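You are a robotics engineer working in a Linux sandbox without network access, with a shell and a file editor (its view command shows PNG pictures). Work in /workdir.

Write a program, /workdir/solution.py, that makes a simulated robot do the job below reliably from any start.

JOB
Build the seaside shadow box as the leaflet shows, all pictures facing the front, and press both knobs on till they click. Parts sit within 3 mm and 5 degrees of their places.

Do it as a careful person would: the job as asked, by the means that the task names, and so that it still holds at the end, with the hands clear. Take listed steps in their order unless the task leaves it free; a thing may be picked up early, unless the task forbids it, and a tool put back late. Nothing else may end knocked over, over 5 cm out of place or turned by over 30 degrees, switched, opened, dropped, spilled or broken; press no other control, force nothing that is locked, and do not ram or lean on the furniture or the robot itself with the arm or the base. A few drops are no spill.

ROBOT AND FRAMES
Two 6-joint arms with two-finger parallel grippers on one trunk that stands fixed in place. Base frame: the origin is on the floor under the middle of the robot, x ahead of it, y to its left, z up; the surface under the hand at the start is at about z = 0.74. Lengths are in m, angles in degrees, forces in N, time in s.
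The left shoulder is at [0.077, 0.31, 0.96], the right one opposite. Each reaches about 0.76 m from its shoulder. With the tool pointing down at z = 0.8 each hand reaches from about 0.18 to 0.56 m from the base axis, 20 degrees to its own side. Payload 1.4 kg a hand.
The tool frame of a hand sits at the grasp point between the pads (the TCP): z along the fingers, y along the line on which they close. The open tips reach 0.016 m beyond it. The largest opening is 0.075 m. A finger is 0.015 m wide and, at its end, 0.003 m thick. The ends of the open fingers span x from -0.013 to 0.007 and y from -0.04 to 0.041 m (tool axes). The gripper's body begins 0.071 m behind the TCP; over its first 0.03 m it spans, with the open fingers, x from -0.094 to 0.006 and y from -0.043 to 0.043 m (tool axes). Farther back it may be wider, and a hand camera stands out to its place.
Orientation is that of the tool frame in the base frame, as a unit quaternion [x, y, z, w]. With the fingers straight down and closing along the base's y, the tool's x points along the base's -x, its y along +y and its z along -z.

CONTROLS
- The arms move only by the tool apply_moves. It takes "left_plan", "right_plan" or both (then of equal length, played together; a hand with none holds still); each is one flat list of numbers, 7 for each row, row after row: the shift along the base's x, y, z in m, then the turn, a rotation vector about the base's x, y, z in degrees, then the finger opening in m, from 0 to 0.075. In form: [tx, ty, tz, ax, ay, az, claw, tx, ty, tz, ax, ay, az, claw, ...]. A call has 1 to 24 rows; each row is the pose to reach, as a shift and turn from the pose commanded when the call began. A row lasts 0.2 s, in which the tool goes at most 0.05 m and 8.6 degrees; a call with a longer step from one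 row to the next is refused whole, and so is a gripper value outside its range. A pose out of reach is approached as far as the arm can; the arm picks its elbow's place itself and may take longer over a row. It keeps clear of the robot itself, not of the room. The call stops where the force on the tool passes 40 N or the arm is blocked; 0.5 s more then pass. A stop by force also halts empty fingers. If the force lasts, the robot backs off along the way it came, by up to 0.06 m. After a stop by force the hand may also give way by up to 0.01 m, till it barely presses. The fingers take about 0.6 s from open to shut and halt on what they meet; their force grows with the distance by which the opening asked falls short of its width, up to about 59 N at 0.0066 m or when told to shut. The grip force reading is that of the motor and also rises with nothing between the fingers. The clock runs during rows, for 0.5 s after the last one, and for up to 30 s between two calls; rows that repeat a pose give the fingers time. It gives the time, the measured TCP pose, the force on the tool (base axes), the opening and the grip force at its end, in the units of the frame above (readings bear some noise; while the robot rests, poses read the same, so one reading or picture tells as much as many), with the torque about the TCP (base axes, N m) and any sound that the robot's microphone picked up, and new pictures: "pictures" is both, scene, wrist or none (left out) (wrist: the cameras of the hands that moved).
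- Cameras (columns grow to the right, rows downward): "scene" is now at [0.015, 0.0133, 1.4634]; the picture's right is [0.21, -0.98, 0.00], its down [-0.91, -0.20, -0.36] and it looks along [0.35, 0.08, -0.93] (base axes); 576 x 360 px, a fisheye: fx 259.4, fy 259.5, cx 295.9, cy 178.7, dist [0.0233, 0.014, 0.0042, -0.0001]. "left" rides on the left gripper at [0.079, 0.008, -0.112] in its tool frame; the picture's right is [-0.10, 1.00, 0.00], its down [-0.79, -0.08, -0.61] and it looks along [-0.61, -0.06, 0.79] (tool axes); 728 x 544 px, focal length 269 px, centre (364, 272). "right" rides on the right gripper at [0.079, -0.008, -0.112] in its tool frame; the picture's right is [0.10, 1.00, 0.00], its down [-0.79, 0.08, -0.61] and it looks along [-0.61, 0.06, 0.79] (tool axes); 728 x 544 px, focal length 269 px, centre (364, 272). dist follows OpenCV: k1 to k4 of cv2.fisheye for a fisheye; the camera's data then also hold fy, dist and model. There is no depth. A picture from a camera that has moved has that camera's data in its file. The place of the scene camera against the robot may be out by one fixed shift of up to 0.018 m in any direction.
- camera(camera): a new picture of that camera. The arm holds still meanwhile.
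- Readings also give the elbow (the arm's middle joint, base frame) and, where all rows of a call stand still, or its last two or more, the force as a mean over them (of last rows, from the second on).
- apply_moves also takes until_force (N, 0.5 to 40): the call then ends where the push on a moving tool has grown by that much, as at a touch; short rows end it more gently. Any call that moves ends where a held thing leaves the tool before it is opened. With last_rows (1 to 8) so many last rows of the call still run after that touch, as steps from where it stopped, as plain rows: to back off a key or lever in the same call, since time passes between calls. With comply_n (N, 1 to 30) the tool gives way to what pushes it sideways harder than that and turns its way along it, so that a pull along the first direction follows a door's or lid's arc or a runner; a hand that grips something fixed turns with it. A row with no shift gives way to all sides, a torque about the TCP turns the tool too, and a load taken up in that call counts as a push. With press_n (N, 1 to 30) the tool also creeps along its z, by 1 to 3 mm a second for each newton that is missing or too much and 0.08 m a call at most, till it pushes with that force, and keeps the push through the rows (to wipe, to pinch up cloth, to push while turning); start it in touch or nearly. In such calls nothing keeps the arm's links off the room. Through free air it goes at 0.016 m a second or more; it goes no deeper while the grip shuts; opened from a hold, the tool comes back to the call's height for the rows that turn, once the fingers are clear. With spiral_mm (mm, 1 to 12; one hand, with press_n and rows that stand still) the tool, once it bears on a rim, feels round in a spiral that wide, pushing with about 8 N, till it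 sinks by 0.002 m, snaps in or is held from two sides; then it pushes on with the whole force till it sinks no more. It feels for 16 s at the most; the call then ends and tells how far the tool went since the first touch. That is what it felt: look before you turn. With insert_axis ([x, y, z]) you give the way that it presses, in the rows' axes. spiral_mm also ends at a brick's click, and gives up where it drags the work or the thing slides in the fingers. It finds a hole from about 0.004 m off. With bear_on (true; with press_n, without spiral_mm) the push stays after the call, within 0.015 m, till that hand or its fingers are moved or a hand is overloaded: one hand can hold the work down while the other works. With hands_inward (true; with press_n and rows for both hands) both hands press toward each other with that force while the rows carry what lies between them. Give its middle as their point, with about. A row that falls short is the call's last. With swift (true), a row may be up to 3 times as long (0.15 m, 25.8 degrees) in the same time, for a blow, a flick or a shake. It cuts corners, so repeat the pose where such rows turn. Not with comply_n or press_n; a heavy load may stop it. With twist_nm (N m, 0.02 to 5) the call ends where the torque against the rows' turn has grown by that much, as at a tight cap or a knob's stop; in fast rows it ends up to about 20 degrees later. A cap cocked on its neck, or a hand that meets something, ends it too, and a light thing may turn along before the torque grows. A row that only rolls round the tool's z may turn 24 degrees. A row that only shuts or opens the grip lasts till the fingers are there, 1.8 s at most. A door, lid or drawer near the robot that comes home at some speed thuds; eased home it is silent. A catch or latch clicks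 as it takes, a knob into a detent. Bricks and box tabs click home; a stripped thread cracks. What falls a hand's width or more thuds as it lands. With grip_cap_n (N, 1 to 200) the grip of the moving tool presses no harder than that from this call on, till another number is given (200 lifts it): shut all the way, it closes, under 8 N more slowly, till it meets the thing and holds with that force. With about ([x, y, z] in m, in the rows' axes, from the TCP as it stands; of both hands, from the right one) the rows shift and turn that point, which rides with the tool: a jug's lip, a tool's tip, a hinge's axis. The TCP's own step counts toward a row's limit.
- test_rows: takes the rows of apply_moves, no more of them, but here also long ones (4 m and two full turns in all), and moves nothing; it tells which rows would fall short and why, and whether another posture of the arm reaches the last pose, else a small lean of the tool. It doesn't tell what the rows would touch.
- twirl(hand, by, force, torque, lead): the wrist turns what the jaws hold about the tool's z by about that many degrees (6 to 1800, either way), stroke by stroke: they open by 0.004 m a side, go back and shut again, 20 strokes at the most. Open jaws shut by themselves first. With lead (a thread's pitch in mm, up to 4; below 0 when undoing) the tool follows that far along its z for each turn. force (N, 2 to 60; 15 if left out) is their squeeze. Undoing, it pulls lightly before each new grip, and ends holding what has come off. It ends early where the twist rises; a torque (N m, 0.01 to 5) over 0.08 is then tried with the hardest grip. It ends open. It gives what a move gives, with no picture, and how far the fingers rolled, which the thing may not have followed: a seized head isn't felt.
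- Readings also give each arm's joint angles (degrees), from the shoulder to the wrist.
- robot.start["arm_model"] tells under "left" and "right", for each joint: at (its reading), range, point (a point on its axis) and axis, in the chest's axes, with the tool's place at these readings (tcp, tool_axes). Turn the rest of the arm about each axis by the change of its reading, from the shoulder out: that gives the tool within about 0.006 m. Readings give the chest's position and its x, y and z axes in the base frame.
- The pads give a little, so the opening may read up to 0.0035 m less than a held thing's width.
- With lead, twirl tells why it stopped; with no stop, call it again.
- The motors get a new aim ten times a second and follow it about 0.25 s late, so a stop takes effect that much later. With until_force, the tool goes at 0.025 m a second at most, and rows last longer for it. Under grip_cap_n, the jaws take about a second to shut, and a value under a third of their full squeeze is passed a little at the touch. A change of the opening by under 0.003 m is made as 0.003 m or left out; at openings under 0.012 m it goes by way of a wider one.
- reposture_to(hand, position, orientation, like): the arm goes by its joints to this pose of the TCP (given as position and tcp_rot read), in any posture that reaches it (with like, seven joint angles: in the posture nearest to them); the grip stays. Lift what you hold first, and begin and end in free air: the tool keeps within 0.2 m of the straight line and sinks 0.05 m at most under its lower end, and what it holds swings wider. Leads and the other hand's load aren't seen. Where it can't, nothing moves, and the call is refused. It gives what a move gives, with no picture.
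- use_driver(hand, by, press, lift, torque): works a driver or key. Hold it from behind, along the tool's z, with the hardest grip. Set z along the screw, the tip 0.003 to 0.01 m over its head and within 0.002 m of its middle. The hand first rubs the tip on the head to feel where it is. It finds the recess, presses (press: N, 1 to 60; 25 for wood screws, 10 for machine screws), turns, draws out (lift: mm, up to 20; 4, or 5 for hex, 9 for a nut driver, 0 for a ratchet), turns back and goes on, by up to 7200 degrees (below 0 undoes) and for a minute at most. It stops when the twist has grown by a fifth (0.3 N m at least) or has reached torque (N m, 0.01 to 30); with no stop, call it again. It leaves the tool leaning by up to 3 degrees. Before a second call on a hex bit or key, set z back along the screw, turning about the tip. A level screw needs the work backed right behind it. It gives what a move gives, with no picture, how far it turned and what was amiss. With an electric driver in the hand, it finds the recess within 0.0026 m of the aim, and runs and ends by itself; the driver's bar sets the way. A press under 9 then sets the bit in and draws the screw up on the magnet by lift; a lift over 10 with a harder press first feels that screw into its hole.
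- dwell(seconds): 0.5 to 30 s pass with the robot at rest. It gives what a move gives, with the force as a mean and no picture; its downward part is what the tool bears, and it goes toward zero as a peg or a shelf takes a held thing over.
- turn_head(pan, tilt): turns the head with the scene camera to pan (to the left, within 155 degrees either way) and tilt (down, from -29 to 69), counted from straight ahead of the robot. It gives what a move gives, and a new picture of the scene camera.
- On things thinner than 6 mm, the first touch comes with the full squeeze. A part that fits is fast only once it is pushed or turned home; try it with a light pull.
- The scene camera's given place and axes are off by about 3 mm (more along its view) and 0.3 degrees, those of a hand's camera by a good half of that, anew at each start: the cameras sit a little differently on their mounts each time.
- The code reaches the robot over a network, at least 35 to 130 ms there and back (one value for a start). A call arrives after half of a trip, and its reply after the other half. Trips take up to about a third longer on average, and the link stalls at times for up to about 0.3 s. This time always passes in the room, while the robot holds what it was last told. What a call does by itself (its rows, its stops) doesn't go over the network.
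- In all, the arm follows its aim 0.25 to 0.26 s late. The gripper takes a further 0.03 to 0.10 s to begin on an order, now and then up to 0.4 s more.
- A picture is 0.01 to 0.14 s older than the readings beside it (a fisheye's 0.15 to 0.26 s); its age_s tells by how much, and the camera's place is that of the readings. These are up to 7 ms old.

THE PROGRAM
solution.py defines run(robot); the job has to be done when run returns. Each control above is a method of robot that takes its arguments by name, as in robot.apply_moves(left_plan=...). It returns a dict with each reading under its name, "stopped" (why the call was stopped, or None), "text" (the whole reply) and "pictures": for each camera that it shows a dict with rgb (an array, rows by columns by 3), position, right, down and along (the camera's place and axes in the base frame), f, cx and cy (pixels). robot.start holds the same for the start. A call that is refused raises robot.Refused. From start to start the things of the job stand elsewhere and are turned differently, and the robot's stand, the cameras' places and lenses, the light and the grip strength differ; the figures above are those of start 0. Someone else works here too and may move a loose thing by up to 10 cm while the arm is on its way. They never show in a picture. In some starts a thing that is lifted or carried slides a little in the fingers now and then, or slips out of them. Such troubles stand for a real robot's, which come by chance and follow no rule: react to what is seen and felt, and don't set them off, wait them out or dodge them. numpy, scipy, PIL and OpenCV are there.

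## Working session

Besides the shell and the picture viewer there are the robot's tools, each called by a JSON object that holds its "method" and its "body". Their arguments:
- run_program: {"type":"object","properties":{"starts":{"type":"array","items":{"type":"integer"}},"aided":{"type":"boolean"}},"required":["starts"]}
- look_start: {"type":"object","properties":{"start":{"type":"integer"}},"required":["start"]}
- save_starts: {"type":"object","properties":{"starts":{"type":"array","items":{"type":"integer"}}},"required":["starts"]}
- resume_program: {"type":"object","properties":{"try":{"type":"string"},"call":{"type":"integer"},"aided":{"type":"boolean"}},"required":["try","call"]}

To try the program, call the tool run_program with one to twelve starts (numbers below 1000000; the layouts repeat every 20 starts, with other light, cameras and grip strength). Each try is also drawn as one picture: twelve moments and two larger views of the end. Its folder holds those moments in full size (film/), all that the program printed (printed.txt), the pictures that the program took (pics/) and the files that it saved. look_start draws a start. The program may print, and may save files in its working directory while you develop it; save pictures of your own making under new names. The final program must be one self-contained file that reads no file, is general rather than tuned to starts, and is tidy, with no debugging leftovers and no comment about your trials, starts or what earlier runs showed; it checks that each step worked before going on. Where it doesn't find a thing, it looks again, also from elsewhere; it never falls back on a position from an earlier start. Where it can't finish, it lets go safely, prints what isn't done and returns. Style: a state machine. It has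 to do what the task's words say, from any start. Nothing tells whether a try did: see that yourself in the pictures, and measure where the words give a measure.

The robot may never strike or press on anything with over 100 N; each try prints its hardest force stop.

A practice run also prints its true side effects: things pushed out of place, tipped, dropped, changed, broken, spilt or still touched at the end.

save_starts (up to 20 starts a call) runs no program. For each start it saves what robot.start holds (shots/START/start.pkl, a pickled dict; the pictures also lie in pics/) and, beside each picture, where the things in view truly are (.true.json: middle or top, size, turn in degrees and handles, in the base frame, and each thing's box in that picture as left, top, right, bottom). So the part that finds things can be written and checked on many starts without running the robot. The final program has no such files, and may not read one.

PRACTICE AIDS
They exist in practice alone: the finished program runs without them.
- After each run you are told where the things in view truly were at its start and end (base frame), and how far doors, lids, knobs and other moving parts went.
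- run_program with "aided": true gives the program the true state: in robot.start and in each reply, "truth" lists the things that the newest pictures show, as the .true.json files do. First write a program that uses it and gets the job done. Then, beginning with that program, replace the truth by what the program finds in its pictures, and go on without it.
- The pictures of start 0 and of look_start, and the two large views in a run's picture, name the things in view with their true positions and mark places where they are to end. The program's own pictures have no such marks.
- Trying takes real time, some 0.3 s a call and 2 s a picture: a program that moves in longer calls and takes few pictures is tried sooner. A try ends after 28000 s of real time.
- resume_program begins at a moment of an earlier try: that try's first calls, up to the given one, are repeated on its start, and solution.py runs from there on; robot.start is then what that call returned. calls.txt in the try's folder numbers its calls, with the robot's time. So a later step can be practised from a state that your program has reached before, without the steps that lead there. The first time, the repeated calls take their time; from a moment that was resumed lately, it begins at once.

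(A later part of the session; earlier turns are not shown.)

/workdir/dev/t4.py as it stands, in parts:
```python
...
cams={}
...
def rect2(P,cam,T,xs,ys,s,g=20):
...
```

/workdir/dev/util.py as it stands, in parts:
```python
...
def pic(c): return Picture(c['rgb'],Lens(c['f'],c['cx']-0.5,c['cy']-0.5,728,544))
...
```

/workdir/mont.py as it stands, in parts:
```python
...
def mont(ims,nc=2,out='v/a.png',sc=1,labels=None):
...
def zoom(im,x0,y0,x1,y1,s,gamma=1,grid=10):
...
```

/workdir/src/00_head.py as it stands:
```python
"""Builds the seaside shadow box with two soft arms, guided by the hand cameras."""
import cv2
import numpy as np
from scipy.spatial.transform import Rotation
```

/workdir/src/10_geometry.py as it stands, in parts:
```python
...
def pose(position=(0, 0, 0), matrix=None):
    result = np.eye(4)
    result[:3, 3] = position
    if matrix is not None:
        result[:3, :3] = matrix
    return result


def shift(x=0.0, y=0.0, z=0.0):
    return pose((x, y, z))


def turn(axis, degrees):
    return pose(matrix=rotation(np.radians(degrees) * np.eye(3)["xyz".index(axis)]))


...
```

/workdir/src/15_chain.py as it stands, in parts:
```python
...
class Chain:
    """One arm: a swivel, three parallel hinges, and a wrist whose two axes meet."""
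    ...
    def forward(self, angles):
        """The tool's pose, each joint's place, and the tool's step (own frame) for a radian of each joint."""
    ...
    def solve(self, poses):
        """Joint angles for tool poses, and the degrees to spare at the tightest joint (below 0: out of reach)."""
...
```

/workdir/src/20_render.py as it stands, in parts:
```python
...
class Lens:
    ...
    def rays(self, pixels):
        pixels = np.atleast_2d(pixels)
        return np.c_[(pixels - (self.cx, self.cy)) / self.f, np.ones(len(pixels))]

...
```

{"method": "run_program", "body": {"starts": [0], "aided": true}}

```text
start 0: the program ran to its end; ended at 65 s after 42 calls; force stops 3, the hardest at 45 N; side effects: sb pier is still touched; picture: runs/007_start0/film.png
truly, at the start (base frame, m): shadow box frame middle [0.357, -0.117, 0.8], turned 119.0 degrees; surf cutout middle [0.278, 0.306, 0.76], turned -92.0 degrees; beach hut cutout middle [0.274, 0.159, 0.77], turned -92.0 degrees; boat cutout middle [0.329, 0.157, 0.778], turned -92.0 degrees; wave cutout middle [0.333, 0.304, 0.765], turned -92.0 degrees; pier cutout middle [0.394, 0.315, 0.778], turned -92.0 degrees; lighthouse cutout middle [0.389, 0.145, 0.791], turned -92.0 degrees; big wheel cutout middle [0.391, 0.225, 0.791], turned -92.0 degrees; striped side panel middle [0.468, 0.304, 0.792], turned -92.0 degrees; striped side panel middle [0.465, 0.172, 0.792], turned -92.0 degrees; sky panel middle [0.501, -0.369, 0.792], turned -91.0 degrees; clear pane middle [0.446, -0.368, 0.792], turned -91.0 degrees; top frame middle [0.303, -0.344, 0.77], turned 141.0 degrees; corner knob middle [0.301, -0.481, 0.756], turned 65.0 degrees; corner knob middle [0.463, -0.497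, 0.756], turned 167.0 degrees; cutout board middle [0.382, 0.241, 0.75], turned -92.0 degrees
truly, at the end (base frame, m): shadow box frame middle [0.337, -0.021, 0.8], turned -178.0 degrees; surf cutout middle [0.264, 0.332, 0.755], turned -93.0 degrees; beach hut cutout middle [0.262, 0.183, 0.77], turned -96.0 degrees; boat cutout middle [0.317, 0.178, 0.778], turned -96.0 degrees; wave cutout middle [0.332, 0.324, 0.765], turned -96.0 degrees; pier cutout middle [0.337, 0.023, 0.892], turned -99.0 degrees; lighthouse cutout middle [0.375, 0.156, 0.792], turned -96.0 degrees; big wheel cutout middle [0.381, 0.205, 0.787], turned -97.0 degrees; striped side panel middle [0.465, 0.3, 0.799], turned -96.0 degrees; striped side panel middle [0.453, 0.183, 0.792], turned -96.0 degrees; sky panel middle [0.501, -0.369, 0.792], turned -91.0 degrees; clear pane middle [0.446, -0.368, 0.792], turned -91.0 degrees; top frame middle [0.303, -0.344, 0.77], turned 141.0 degrees; corner knob middle [0.301, -0.481, 0.756], turned 65.0 degrees; corner knob middle [0.463, -0.497, 0.756], turned 167.0 degrees; panel board middle [0.385, -0.396, 0.75], turned -91.0 degrees
are from after the stop); the commanded pose is now the measured one
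press8 [0. 0. 0.] [0.8, 1.0, 3.0] [-0.15, 0.09, -0.05] 0.0 0.0
STOP stopped in row 3 (left hand): the force on the tool passed its limit at 40 N (the readings are from after the stop); the commanded pose is now the measured one
low [0. 0. 0.] [-0.2, 0.4, 1.0] [0.03, 0.01, -0.01] 0.0 0.1
push1 [ 4.9 -9.9 12.9] [1.3, -1.7, 9.1] [-0.43, 0.38, 0.05] 0.0 0.1
push2 [  6.  -17.4  12.2] [0.5, -2.8, 8.1] [-0.15, 0.29, 0.08] 0.0 0.0
push3 [  6.2 -17.3  12.1] [0.3, -3.5, 8.4] [-0.29, 0.3, 0.04] 0.0 0.0
push4 [  6.4 -18.8  12.1] [1.0, -2.9, 9.1] [-0.28, 0.33, 0.05] 0.0 0.1
push5 [  6.5 -16.2  11.8] [-0.1, -1.7, 8.6] [-0.39, 0.3, 0.04] 0.0 0.0
push6 [  6.2 -15.4  11.2] [0.2, -1.0, 8.4] [-0.43, 0.28, 0.04] 0.0 0.1
push7 [  5.7 -12.7   9.6] [2.0, -1.0, 8.0] [-0.53, 0.33, -0.04] 0.0 0.1
push8 [  5.6 -11.8   8.3] [2.3, -0.9, 8.4] [-0.49, 0.38, 0.02] 0.0 0.2
{'name': 'pier cutout', 'centre': [0.394, 0.315, 0.778], 'size': [0.068, 0.004, 0.061], 'yaw': -92.0, 'tilt': 0, 'foot_top_z': [0.747, 0.808]}
at pier [2.8 0.7 7.3] [-0.9, 0.6, 1.5] [0.03, 0.05, 0.01] 0.024 0.0
shut [-2.6  0.8  4.8] [-2.2, -1.2, 2.6] [0.06, -0.02, 0.62] 0.0035 58.6
lifted [ -3.1  -2.4 -11.6] [0.5, 0.2, -2.4] [-0.06, -0.02, -0.01] 0.0032 59.0
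[{'name': 'pier cutout', 'centre': [0.393, 0.313, 0.875], 'size': [0.068, 0.004, 0.061], 'yaw': -98.0, 'tilt': 4, 'foot_top_z': [0.844, 0.907]}]
[{'name': 'pier cutout', 'centre': [0.337, 0.023, 0.891], 'size': [0.068, 0.004, 0.061], 'yaw': -99.0, 'tilt': 0, 'foot_top_z': [0.861, 0.922]}]
time: 64.8
left_position: [0.3276, 0.0285, 0.924]
left_tcp_rot: [0.721, 0.693, -0.006, 0.003]
left_contact_force: [-2.3, 4.0, 0.3]
left_mean force: [-2.81, 2.98, -0.85]
left_wrist_torque: [-0.06, 0.02, -0.01]
left_width: 0.0032
left_grip_force: 59.4
left_joint angles: [49.6, 31.9, 0.0, 76.2, 71.5, 89.4, -42.7]
left_elbow: [0.1629, 0.178, 1.1839]
right_position: [0.2818, -0.2469, 0.9481]
right_tcp_rot: [-0.262, 0.965, 0.0, 0.001]
right_contact_force: [-0.1, -0.4, -0.6]
right_mean force: [0.14, -0.31, -0.13]
right_wrist_torque: [0.01, 0.01, 0.01]
right_width: 0.0447
right_grip_force: 0.0
right_joint angles: [16.2, 0.0, 0.0, 111.8, 68.0, 90.0, -14.2]
right_elbow: [0.0792, -0.2941, 1.2241]
left joints allow a turn about the tool's z of: [70.0, -170.0]
chest position: [0.0, -0.0002, 0.9601]
chest axes: [[1.0, 0.0, 0.0], [0.0, 1.0, 0.0], [0.0, 0.0, 1.0]]
head pan, tilt: [12.3, 68.8]
stops so far: 3, the hardest at 45 N
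```

```bash
cd /workdir && head -32 runs/007_start0/printed.txt; cd dev; python3 -c "
from util import *
from mont import pics
o=pickle.load(open('/workdir/runs/007_start0/out.pkl','rb'))
P=[c['rgb'][::-1,::-1] for r in o for k,c in r['pictures'].items() if k!='scene'];print(len(P))
mont([p[120:] for p in P],nc=3,out='/workdir/v/a.png',labels=range(len(P)),sc=0.9)"
```

```text
[ 0.34855531 -0.2131493   0.        ]
at post [0.3 0.7 3.2] [0.0, 0.4, 1.0] [0.0, -0.03, -0.01] 0.045 0.0
shut [ 0.8 -0.6  3. ] [0.3, -0.4, 2.4] [0.3, 0.09, 0.05] 0.0158 59.2
drag1 [0.7 0.3 5.1] [-0.6, -1.4, 2.1] [0.24, 0.32, -0.09] 0.0158 59.5
drag2 [1.1 1.9 5. ] [-0.3, -0.8, 2.5] [0.28, 0.4, -0.2] 0.0158 58.6
drag3 [1.4 6.1 4.8] [0.9, -0.7, 3.0] [0.29, 0.44, -0.22] 0.0158 58.7
drag4 [-0.2  9.6  5.2] [-1.3, 0.8, 1.6] [0.22, 0.4, -0.36] 0.0158 58.9
drag5 [-3.6 12.1  5. ] [-1.4, 1.0, 2.0] [0.25, 0.44, -0.38] 0.0158 59.1
drag6 [-8.3 11.2  5. ] [-2.3, 0.6, 1.8] [0.15, 0.56, -0.43] 0.0158 58.6
[{'name': 'shadow box frame', 'centre': [0.352, -0.031, 0.8], 'size': [0.176, 0.124, 0.12], 'yaw': 173.0, 'tilt': 0, 'foot_top_z': [0.74, 0.859]}] wanted [ 0.357 -0.057  0.   ] 179.0
above table [10.1 -7.1 10.7] [1.7, -0.8, 2.7] [0.02, 0.13, 0.1] 0.0 44.5
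press0 [ 9.7 -7.3 16. ] [0.7, -0.1, 7.8] [-0.25, 0.38, 0.05] 0.0 44.4
press1 [ 9.6 -7.5 23.4] [-0.9, 2.1, 13.7] [-0.51, 0.54, 0.02] 0.0 44.7
press2 [ 9.6 -7.7 30.4] [-1.0, 2.7, 18.9] [-0.72, 0.69, 0.0] 0.0 45.1
press3 [ 9.3 -7.7 37.6] [-1.2, 4.3, 23.1] [-0.94, 0.91, -0.02] 0.0 44.3
press4 [ 8.5 -8.  44.4] [-2.4, 4.9, 28.5] [-1.24, 0.95, -0.1] 0.0 44.6
press5 [ 7.1 -7.1 49.1] [-1.2, 5.4, 31.3] [-1.36, 0.94, -0.13] 0.0 45.0
press6 [ 7.1 -7.  56.3] [-2.9, 6.2, 35.5] [-1.65, 1.04, -0.15] 0.0 44.4
STOP stopped in row 2 (left hand): the force on the tool passed its limit at 42 N (the readings are from after the stop); the commanded pose is now the measured one
press7 [0. 0. 0.] [0.6, 1.6, 6.4] [-0.33, 0.22, -0.02] 0.0 0.0
STOP stopped in row 3 (left hand): the force on the tool passed its limit at 45 N (the readings are from after the stop); the commanded pose is now the measured one
press8 [0. 0. 0.] [0.8, 1.0, 3.0] [-0.15, 0.09, -0.05] 0.0 0.0
STOP stopped in row 3 (left hand): the force on the tool passed its limit at 40 N (the readings are from after the stop); the commanded pose is now the measured one
low [0. 0. 0.] [-0.2, 0.4, 1.0] [0.03, 0.01, -0.01] 0.0 0.1
push1 [ 4.9 -9.9 12.9] [1.3, -1.7, 9.1] [-0.43, 0.38, 0.05] 0.0 0.1
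push2 [  6.  -17.4  12.2] [0.5, -2.8, 8.1] [-0.15, 0.29, 0.08] 0.0 0.0
push3 [  6.2 -17.3  12.1] [0.3, -3.5, 8.4] [-0.29, 0.3, 0.04] 0.0 0.0
push4 [  6.4 -18.8  12.1] [1.0, -2.9, 9.1] [-0.28, 0.33, 0.05] 0.0 0.1
push5 [  6.5 -16.2  11.8] [-0.1, -1.7, 8.6] [-0.39, 0.3, 0.04] 0.0 0.0
push6 [  6.2 -15.4  11.2] [0.2, -1.0, 8.4] [-0.43, 0.28, 0.04] 0.0 0.1
push7 [  5.7 -12.7   9.6] [2.0, -1.0, 8.0] [-0.53, 0.33, -0.04] 0.0 0.1
push8 [  5.6 -11.8   8.3] [2.3, -0.9, 8.4] [-0.49, 0.38, 0.02] 0.0 0.2
9
```

View /workdir/runs/007_start0/film.png

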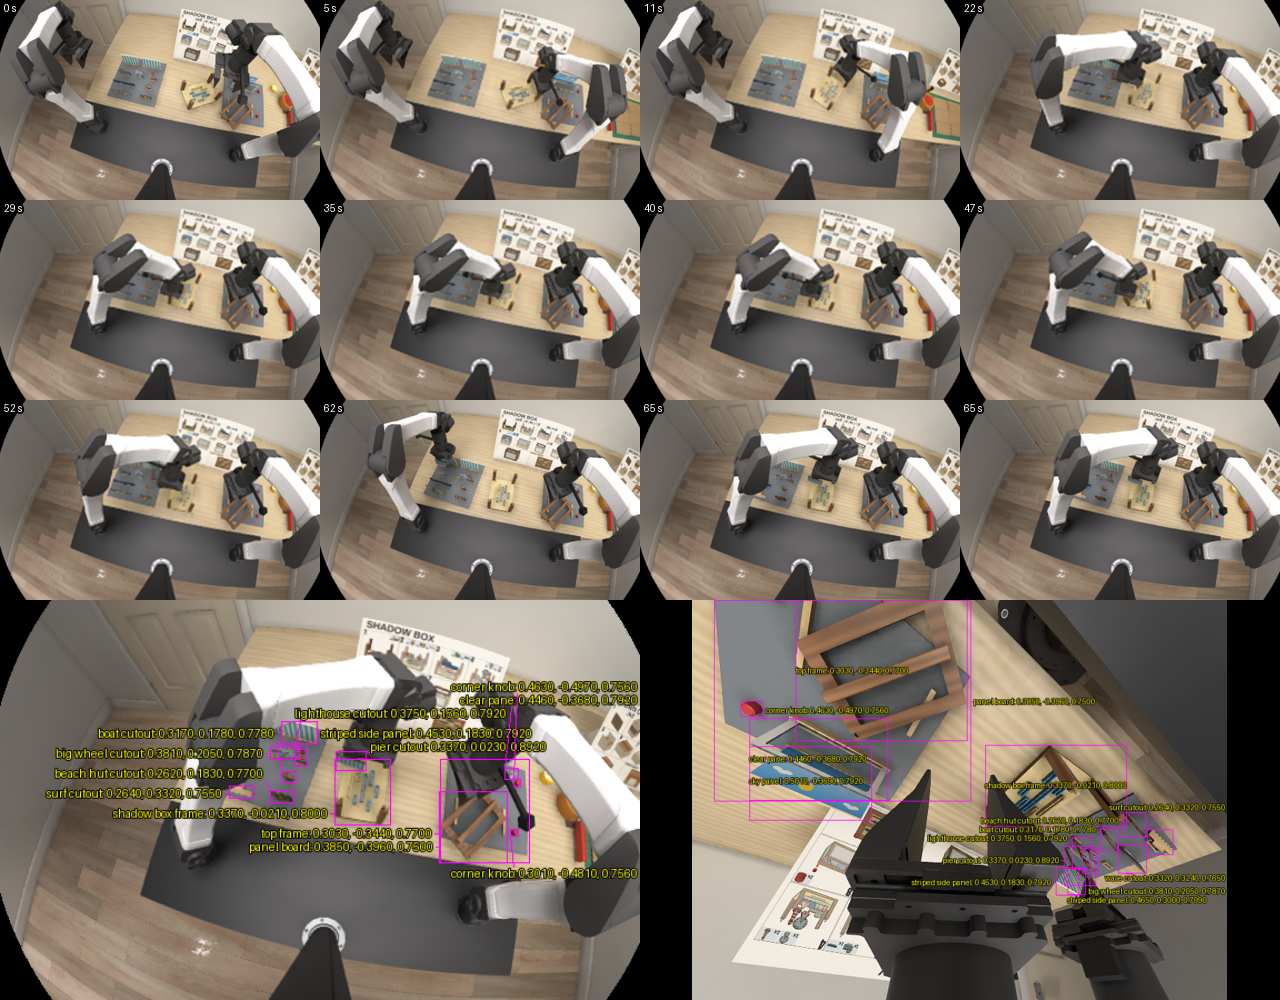

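View /workdir/v/a.png

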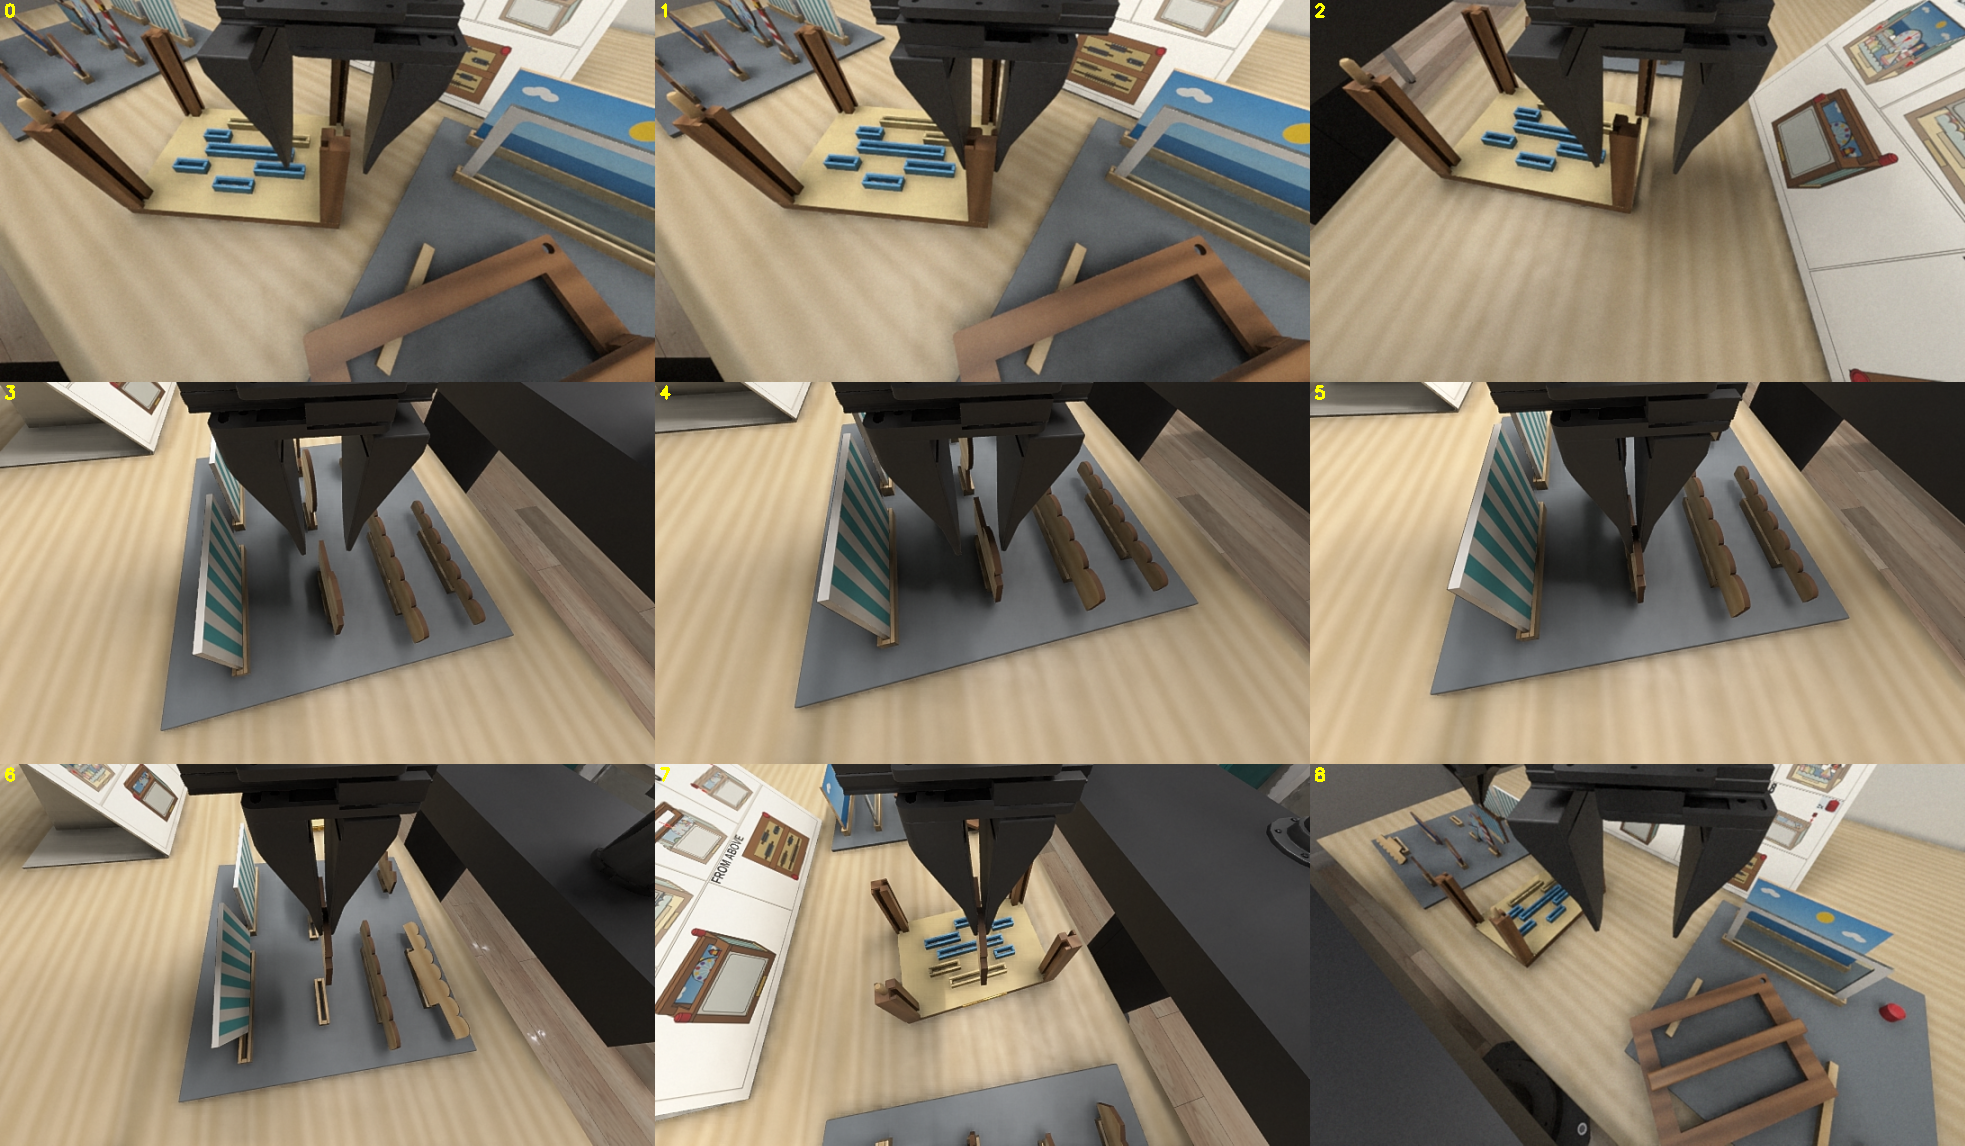

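```bash
cd /workdir/dev && cat > f7.py <<'EOF'
from util import *
l=pickle.load(open('/workdir/runs/007_start0/log.pkl','rb'))
st=pickle.load(open('/workdir/shots/0/start.pkl','rb'));C={s:Chain(st,s) for s in('left','right')}
E=[];Tq=[]
for tag,s,p,R,(p2,R2),F,M,_ in l:
    c=C[s];qc=c.solve(pose(p,R))[0];q=c.solve(pose(p2,R2))[0];J=c.forward(q)[2]
    tau=J.T@np.r_[R2.T@F,R2.T@M];print('%-12s'%tag,q-qc,tau);E.append(np.radians(q-qc));Tq.append(tau)
E=np.array(E);Tq=np.array(Tq);print((E*Tq).sum(0)/(E*E).sum(0))
EOF
python3 f7.py
```

```text
at post      [ 0.03 -0.75  0.16  0.01 -0.07  0.32] [ 0.11 -0.33 -0.25 -0.02 -0.05  0.03]
shut         [-0.02 -0.72  0.17 -0.02  0.15 -0.34] [-0.09 -0.71 -0.49  0.05 -0.21 -0.07]
drag1        [-0.48 -1.16  0.25 -0.03 -0.67  0.97] [-0.46 -0.28  0.21  0.55 -0.12  0.07]
drag2        [-0.54 -0.86 -0.15  0.13 -1.29  1.29] [-0.42 -0.46  0.    0.5  -0.26  0.2 ]
drag3        [-0.4  -0.66 -0.5  -0.06 -2.16  1.9 ] [-0.58 -0.81 -0.49  0.25 -0.22  0.19]
drag4        [-0.2  -1.04 -0.06 -0.63 -2.97  2.35] [ 0.12 -0.22  0.2   0.5  -0.55  0.45]
drag5        [-0.01 -0.91 -0.23 -0.26 -3.7   3.1 ] [ 0.23 -0.41  0.08  0.49 -0.64  0.48]
drag6        [ 0.22 -1.11  0.21  0.09 -3.66  3.63] [ 0.25 -0.11  0.53  0.83 -0.66  0.57]
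above table  [-0.5  -1.43 -1.07 -0.04 -0.1  -0.34] [-0.29 -1.05 -1.06 -0.26  0.12  0.03]
press0       [-0.44 -2.09 -1.48  1.27 -0.11 -0.27] [-0.19 -2.48 -1.49  0.12 -0.15  0.03]
press1       [-0.41 -3.21 -1.76  2.66 -0.11 -0.24] [-0.33 -3.93 -1.5   0.82 -0.22  0.07]
press2       [-0.38 -4.29 -1.98  3.97 -0.11 -0.22] [-0.44 -5.53 -2.23  1.01 -0.26  0.06]
press3       [-0.51 -5.52 -2.04  5.25 -0.46 -0.34] [-0.76 -6.62 -2.42  1.41 -0.32  0.06]
press4       [-0.6  -6.42 -2.54  7.08 -0.94 -0.43] [-0.55 -8.27 -2.98  1.7  -0.52  0.04]
press5       [-0.61 -6.96 -2.94  8.81 -1.1  -0.43] [-0.91 -9.26 -3.57  1.67 -0.33 -0.05]
press6       [-0.62 -8.13 -3.03 10.19 -1.1  -0.45] [ -0.7  -10.39  -3.68   2.07  -0.6    0.  ]
press7       [0. 0. 0. 0. 0. 0.] [-0.5  -1.92 -0.81  0.32  0.03 -0.05]
press8       [0. 0. 0. 0. 0. 0.] [-0.36 -0.92 -0.44  0.12  0.12 -0.09]
low          [0. 0. 0. 0. 0. 0.] [-0.04 -0.2   0.05  0.17  0.06  0.  ]
push1        [ 0.15 -1.43 -1.77  1.67 -0.76  0.34] [ 0.07 -3.27 -2.37 -0.29 -0.42  0.01]
push2        [ 0.63 -1.7  -1.41 -0.16 -1.29  0.72] [ 0.49 -2.89 -2.22 -0.3  -0.42  0.08]
push3        [ 0.57 -1.73 -1.4  -0.13 -1.45  0.58] [ 0.74 -3.1  -2.49 -0.47 -0.63  0.05]
push4        [ 0.75 -1.66 -1.58 -0.11 -1.49  0.68] [ 0.44 -3.27 -2.59 -0.44 -0.47  0.03]
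push5        [ 0.45 -1.68 -1.48  0.17 -1.54  0.38] [ 0.39 -2.84 -1.89 -0.13 -0.53  0.07]
push6        [ 0.41 -1.57 -1.49  0.34 -1.57  0.33] [ 0.16 -2.72 -1.76 -0.1  -0.43  0.05]
push7        [ 0.16 -1.35 -1.35  0.47 -1.59  0.06] [-0.1  -2.84 -2.24 -0.43 -0.34 -0.11]
push8        [ 0.2  -1.1  -1.35  0.46 -1.38  0.09] [-0.23 -2.88 -2.28 -0.39 -0.29 -0.06]
at pier      [ 0.07 -1.22 -0.07  0.26  0.44 -0.04] [-0.24 -0.28  0.1   0.27  0.19  0.05]
shut         [ 0.07 -0.68 -0.21  0.84  0.41  3.2 ] [-0.28 -0.5   0.3   0.5  -0.04  0.72]
lifted       [ 0.12  1.5   0.71 -0.52 -0.63  0.49] [-0.04  0.69  0.39 -0.16 -0.12 -0.04]
[50.9  73.54 71.24 12.13 12.8   9.18]
```

```bash
cd /workdir/dev && cat > f8.py <<'EOF'
from util import *
l=pickle.load(open('/workdir/runs/006_start10/log.pkl','rb'))
st=pickle.load(open('/workdir/shots/10/start.pkl','rb'));c=Chain(st,'left')
q0=l[20][1];a=np.radians(-q0[0]);RR=turn('z',-np.degrees(a))[:3,:3]
for r in l[21:84]:
    q=c.solve(pose(*r[3]))[0];T=c.forward(r[1])[0]
    print(r[0],(r[1]-q0)[1:4],(q-q0)[1:4],RR@(r[3][0]-T[:3,3])*1000)
EOF
python3 f8.py
```

```text
j1 [0.25 0.   0.  ] [ 0.02 -0.25  0.01] [1.26 1.52 2.66]
j1 [0.5 0.  0. ] [ 0.01 -0.07 -0.16] [1.43 2.01 3.72]
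j1 [0.75 0.   0.  ] [ 0.03  0.02 -0.27] [1.82 1.38 4.87]
j1 [1. 0. 0.] [ 1.   -0.53  0.45] [0.34 1.33 2.33]
j1 [1.25 0.   0.  ] [ 0.97 -0.46  0.31] [0.99 1.29 3.98]
j1 [1.5 0.  0. ] [ 1.16 -0.46  0.23] [1.45 1.16 4.34]
j1 [2. 0. 0.] [ 1.1  -0.01 -0.28] [2.23 1.03 6.24]
j1 [2.5 0.  0. ] [ 1.77 -0.06 -0.09] [1.55 1.   5.34]
j1 [2. 0. 0.] [ 1.66  0.08 -0.01] [0.12 0.74 2.14]
j1 [1.5 0.  0. ] [1.65 0.05 0.15] [-1.02  0.92 -1.06]
j1 [1. 0. 0.] [ 1.68 -0.01 -0.05] [-0.55  0.92 -4.67]
j1 [0.5 0.  0. ] [ 1.45 -0.07  0.  ] [-0.79  0.23 -6.38]
j1 [0.25 0.   0.  ] [ 0.78  0.34 -0.31] [-0.78  0.25 -5.14]
j1 [0. 0. 0.] [ 0.91  0.13 -0.01] [-1.55  0.29 -6.9 ]
j1 [-0.25  0.    0.  ] [ 0.36  0.33 -0.45] [-0.19  0.47 -5.76]
j1 [-0.5  0.   0. ] [ 0.36  0.34 -0.35] [-0.91  0.08 -7.52]
j1 [-1.  0.  0.] [ 0.02  0.11 -0.23] [-0.49  0.5  -7.65]
j1 [-1.5  0.   0. ] [-0.55 -0.07 -0.07] [-0.32  0.75 -6.48]
j1 [-2.  0.  0.] [-0.96 -0.05 -0.14] [-0.17  0.79 -7.21]
j1 [-2.5  0.   0. ] [-1.77  0.15 -0.22] [-0.37  1.16 -5.85]
j1 [0. 0. 0.] [-1.23  0.49 -0.42] [0.76 1.72 6.5 ]
j2 [0.   0.25 0.  ] [-0.75  0.81 -0.4 ] [-0.07  1.8   2.95]
j2 [0.  0.5 0. ] [-0.63  0.71 -0.31] [0.98 1.45 3.4 ]
j2 [0.   0.75 0.  ] [-0.72  1.26 -0.65] [1.19 0.89 2.74]
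j2 [0. 1. 0.] [-0.7   1.48 -0.54] [0.94 1.01 2.78]
j2 [0.   1.25 0.  ] [-0.72  1.53 -0.57] [1.92 0.72 3.72]
j2 [0.  1.5 0. ] [-0.48  1.59 -0.06] [0.43 0.47 3.05]
j2 [0. 2. 0.] [-0.61  2.45 -0.57] [1.07 0.79 2.19]
j2 [0.  2.5 0. ] [-0.33  2.29  0.  ] [1.33 0.94 3.11]
j2 [0. 2. 0.] [-0.18  2.02  0.13] [-0.41  0.76  1.39]
j2 [0.  1.5 0. ] [-0.13  1.45  0.18] [-0.37  0.63  1.25]
j2 [0. 1. 0.] [-0.04  1.2  -0.12] [-0.31  0.64 -0.52]
j2 [0.  0.5 0. ] [-0.09  0.71 -0.15] [-0.26  0.94 -0.2 ]
j2 [0.   0.25 0.  ] [-0.04  0.    0.28] [-0.03  0.18  1.45]
j2 [0. 0. 0.] [-0.16 -0.07  0.12] [-0.03 -0.1   1.5 ]
j2 [ 0.   -0.25  0.  ] [-0.1  -0.61  0.25] [0.6  0.65 2.24]
j2 [ 0.  -0.5  0. ] [ 0.04 -0.82  0.43] [-0.48  0.65  1.18]
j2 [ 0. -1.  0.] [ 0.03 -1.    0.06] [-0.23 -0.11 -0.16]
j2 [ 0.  -1.5  0. ] [-0.06 -1.18 -0.14] [-0.71  0.57 -0.92]
j2 [ 0. -2.  0.] [ 0.04 -2.14  0.27] [-0.55  0.44  0.41]
j2 [ 0.  -2.5  0. ] [ 0.02 -2.76  0.2 ] [0.21 0.21 0.91]
j2 [0. 0. 0.] [ 0.02 -1.38  0.21] [5.03 0.52 5.3 ]
j3 [0.   0.   0.25] [ 0.36 -1.13  0.66] [2.8  0.73 2.05]
j3 [0.  0.  0.5] [ 0.26 -0.93  0.56] [3.51 0.49 1.8 ]
j3 [0.   0.   0.75] [ 0.36 -0.78  0.89] [2.41 0.77 0.55]
j3 [0. 0. 1.] [ 0.33 -0.52  0.88] [ 2.41  0.49 -0.41]
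j3 [0.   0.   1.25] [ 0.27 -0.74  1.73] [0.89 0.74 1.22]
j3 [0.  0.  1.5] [ 0.3  -0.52  1.72] [1.03 0.46 0.05]
j3 [0. 0. 2.] [0.23 0.25 1.82] [-0.58  0.64 -2.6 ]
j3 [0.  0.  2.5] [0.17 0.28 2.08] [ 0.38  0.56 -2.47]
j3 [0. 0. 2.] [0.23 0.06 2.02] [-0.57  0.5  -1.7 ]
j3 [0.  0.  1.5] [0.19 0.15 1.62] [-1.32  0.66 -1.75]
j3 [0. 0. 1.] [ 0.22 -0.54  1.47] [0.16 0.33 0.79]
j3 [0.  0.  0.5] [ 0.23 -0.47  0.82] [0.46 0.5  0.4 ]
j3 [0.   0.   0.25] [ 0.25 -0.53  0.86] [-0.51  0.43  0.65]
j3 [0. 0. 0.] [ 0.2  -0.21  0.01] [ 0.66  0.08 -0.6 ]
j3 [ 0.    0.   -0.25] [ 0.39 -0.51  0.24] [-0.25  0.24 -0.46]
j3 [ 0.   0.  -0.5] [ 0.21 -0.05 -0.51] [ 0.03  0.4  -1.32]
j3 [ 0.  0. -1.] [ 0.25 -0.06 -0.76] [-1.09  0.6  -1.36]
j3 [ 0.   0.  -1.5] [ 0.3  -0.44 -0.67] [-2.    0.76 -0.02]
j3 [ 0.  0. -2.] [ 0.26 -0.57 -1.42] [-0.33  0.52  0.61]
j3 [ 0.   0.  -2.5] [ 0.18 -0.21 -2.04] [-1.3   0.45 -0.28]
j3 [0. 0. 0.] [ 0.36 -0.48  0.24] [ 0.7   0.58 -0.5 ]
```

```bash
cd /workdir/dev && cat > f9.py <<'EOF'
from util import *
o=pickle.load(open('/workdir/runs/005_start2/out.pkl','rb'));cams=pickle.load(open('camsLR.pkl','rb'));cams.update(pickle.load(open('cams.pkl','rb')) if isinstance(pickle.load(open('cams.pkl','rb')),dict) else enumerate(pickle.load(open('cams.pkl','rb'))))
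ims=[];lab=[]
for i in range(28):
    s='left' if i>18 else 'right'
    ims.append(o[i]['pictures'][s]['rgb'][::-1,::-1]);lab.append(i)
mont(ims,nc=6,sc=0.42,labels=lab,out='/workdir/v/a.png');print(sorted(cams))
EOF
python3 f9.py
```

```text
[0, 1, 2, 3, 4, 5, 6, 7, 8, 9, 10, 11, 12, 13, 14, 15, 16, 17, 18, 19, 20, 21, 22, 23, 24, 25, 26, 27]
```

View /workdir/v/a.png

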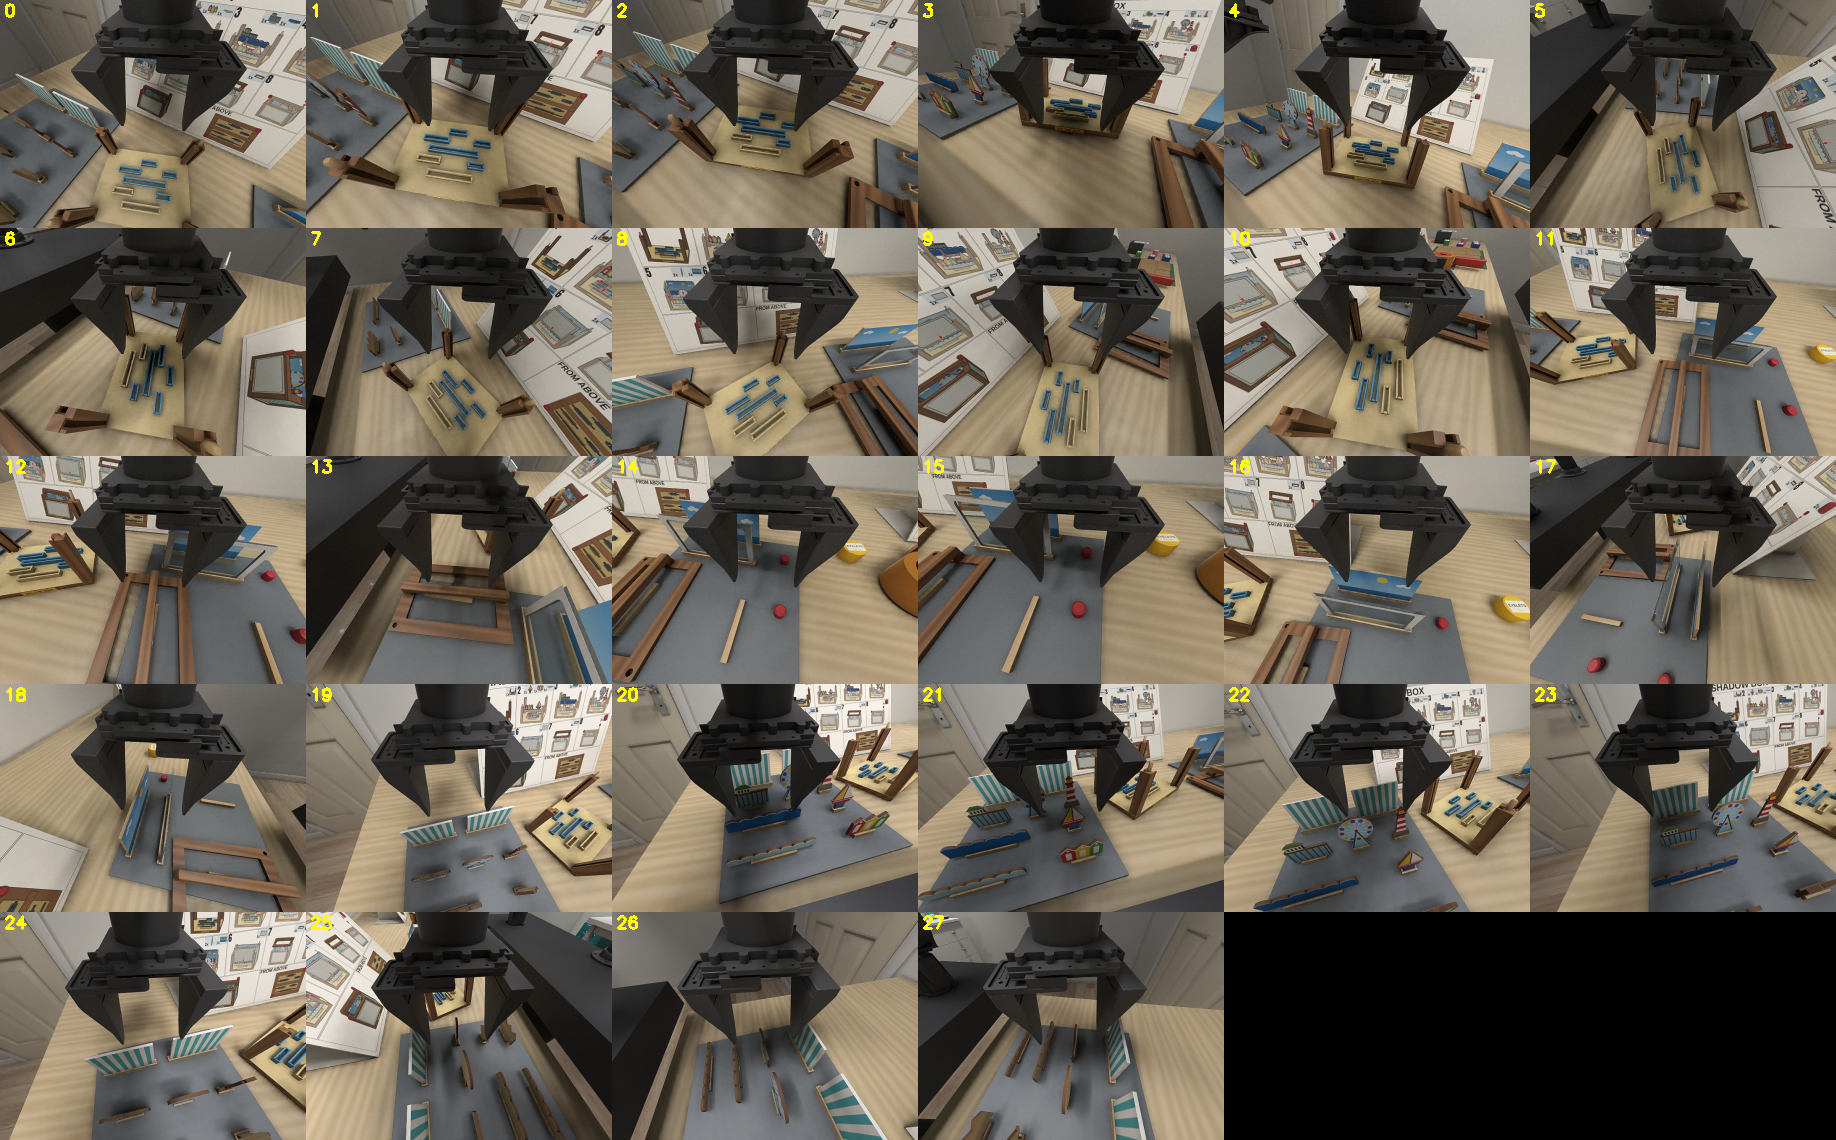

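```bash
cd /workdir/dev && cat > f10.py <<'EOF'
from util import *
o=pickle.load(open('/workdir/runs/005_start2/out.pkl','rb'))
g=lambda i:o[i]['pictures']['left' if i>18 else 'right']['rgb']
mont([zoom(g(i),0,180,728,544,1.25,grid=20) for i in (3,4,8,11,17,22)],nc=2,out='/workdir/v/a.png')
EOF
python3 f10.py
```

```text
(no output)
```

View /workdir/v/a.png

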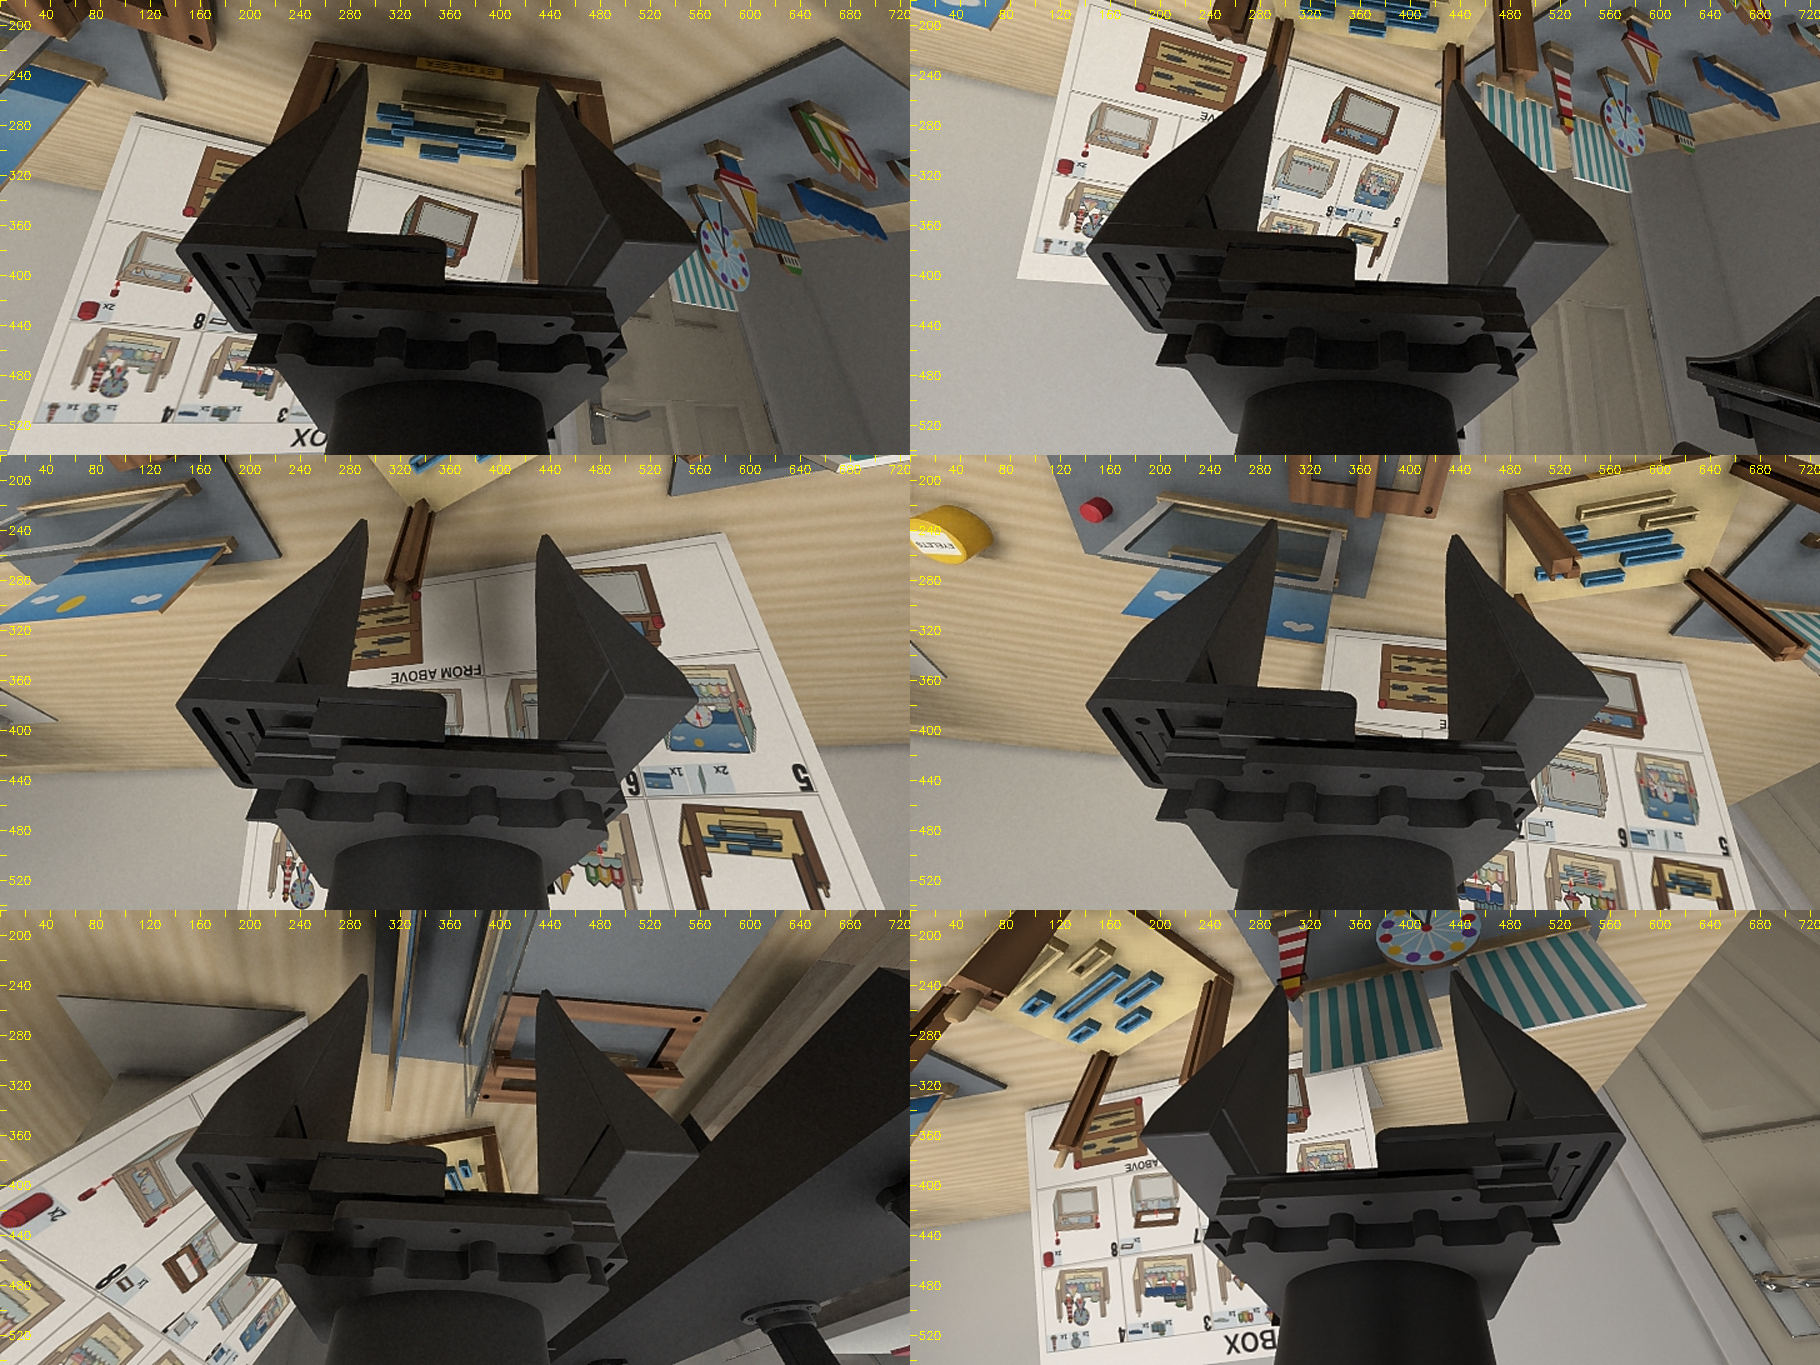

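```bash
cd /workdir/dev && cat > f11.py <<'EOF'
from util import *
o=pickle.load(open('/workdir/runs/005_start2/out.pkl','rb'));cams=pickle.load(open('camsLR.pkl','rb'));c0=pickle.load(open('cams.pkl','rb'));cams.update(c0 if isinstance(c0,dict) else enumerate(c0))
PP=lambda i:pic(o[i]['pictures']['left' if i>18 else 'right'])
def tri(obs):
    A=0;b=0
    for i,X,Y in obs:
        d=cams[i][:3,:3]@PP(i).lens.rays([[X%910/1.25-.5,180+Y%455/1.25-.5]])[0];d/=np.linalg.norm(d);M=np.eye(3)-np.outer(d,d);A=A+M;b=b+M@cams[i][:3,3]
    return np.linalg.solve(A,b)*1000
br=tri([(3,135,113),(11,1325,628),(17,304,1014),(22,1026,1110)]);bl=tri([(8,722,533),(11,1686,662)]);tr=tri([(4,1017,278),(22,1038,1364)])
print(br,bl,tr,np.linalg.norm(br-bl),np.linalg.norm(tr-br))
ex=(br-bl);ex[2]=0;ex/=np.linalg.norm(ex);ey=np.cross([0,0,1],ex);print(np.degrees(np.arctan2(ex[1],ex[0])),(tr-br)@ex,(tr-br)@ey,(tr-br)[2])
L=pose((br+bl)/2000*[1,1,0]+[0,0,0.74],np.c_[ex,ey,[0,0,1]]);lean=np.degrees(np.arctan2((tr-br)@ey,(tr-br)[2]));print(lean,L)
from t4 import rect2
T=L@shift(z=(br[2]-740)/1000)@turn('x',90-lean)
mont([rect2(PP(i),cams[i],T,(-230,230),(-20,340),2,20) for i in(4,22,0,23)],out='/workdir/v/a.png')
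EOF
python3 f11.py | tail -8
```

```text
11 1000 0.74 [-0.39 -1.49 -2.25] [ 2.25  0.65 -2.18]
12 1000 0.72 [-0.68 -1.42 -2.57] [ 2.19  0.42 -2.22]
13 940 0.6 [ 1.18 -0.49  0.67] [-0.26  2.76 -1.61]
14 867 0.29 [ 2.04 -7.87 -6.25] [ 2.36  1.18 -2.54]
15 627 0.46 [-1.99 -6.79  3.2 ] [ 3.4   0.29 -3.14]
16 1000 0.78 [-1.61 -0.   -3.42] [ 1.84  0.94 -1.83]
17 500 0.62 [-0.48 -7.55 -3.13] [-0.72  2.67 -2.77]
18 500 0.67 [-3.64  2.08 -5.55] [ 1.09 -1.65 -2.69]
```

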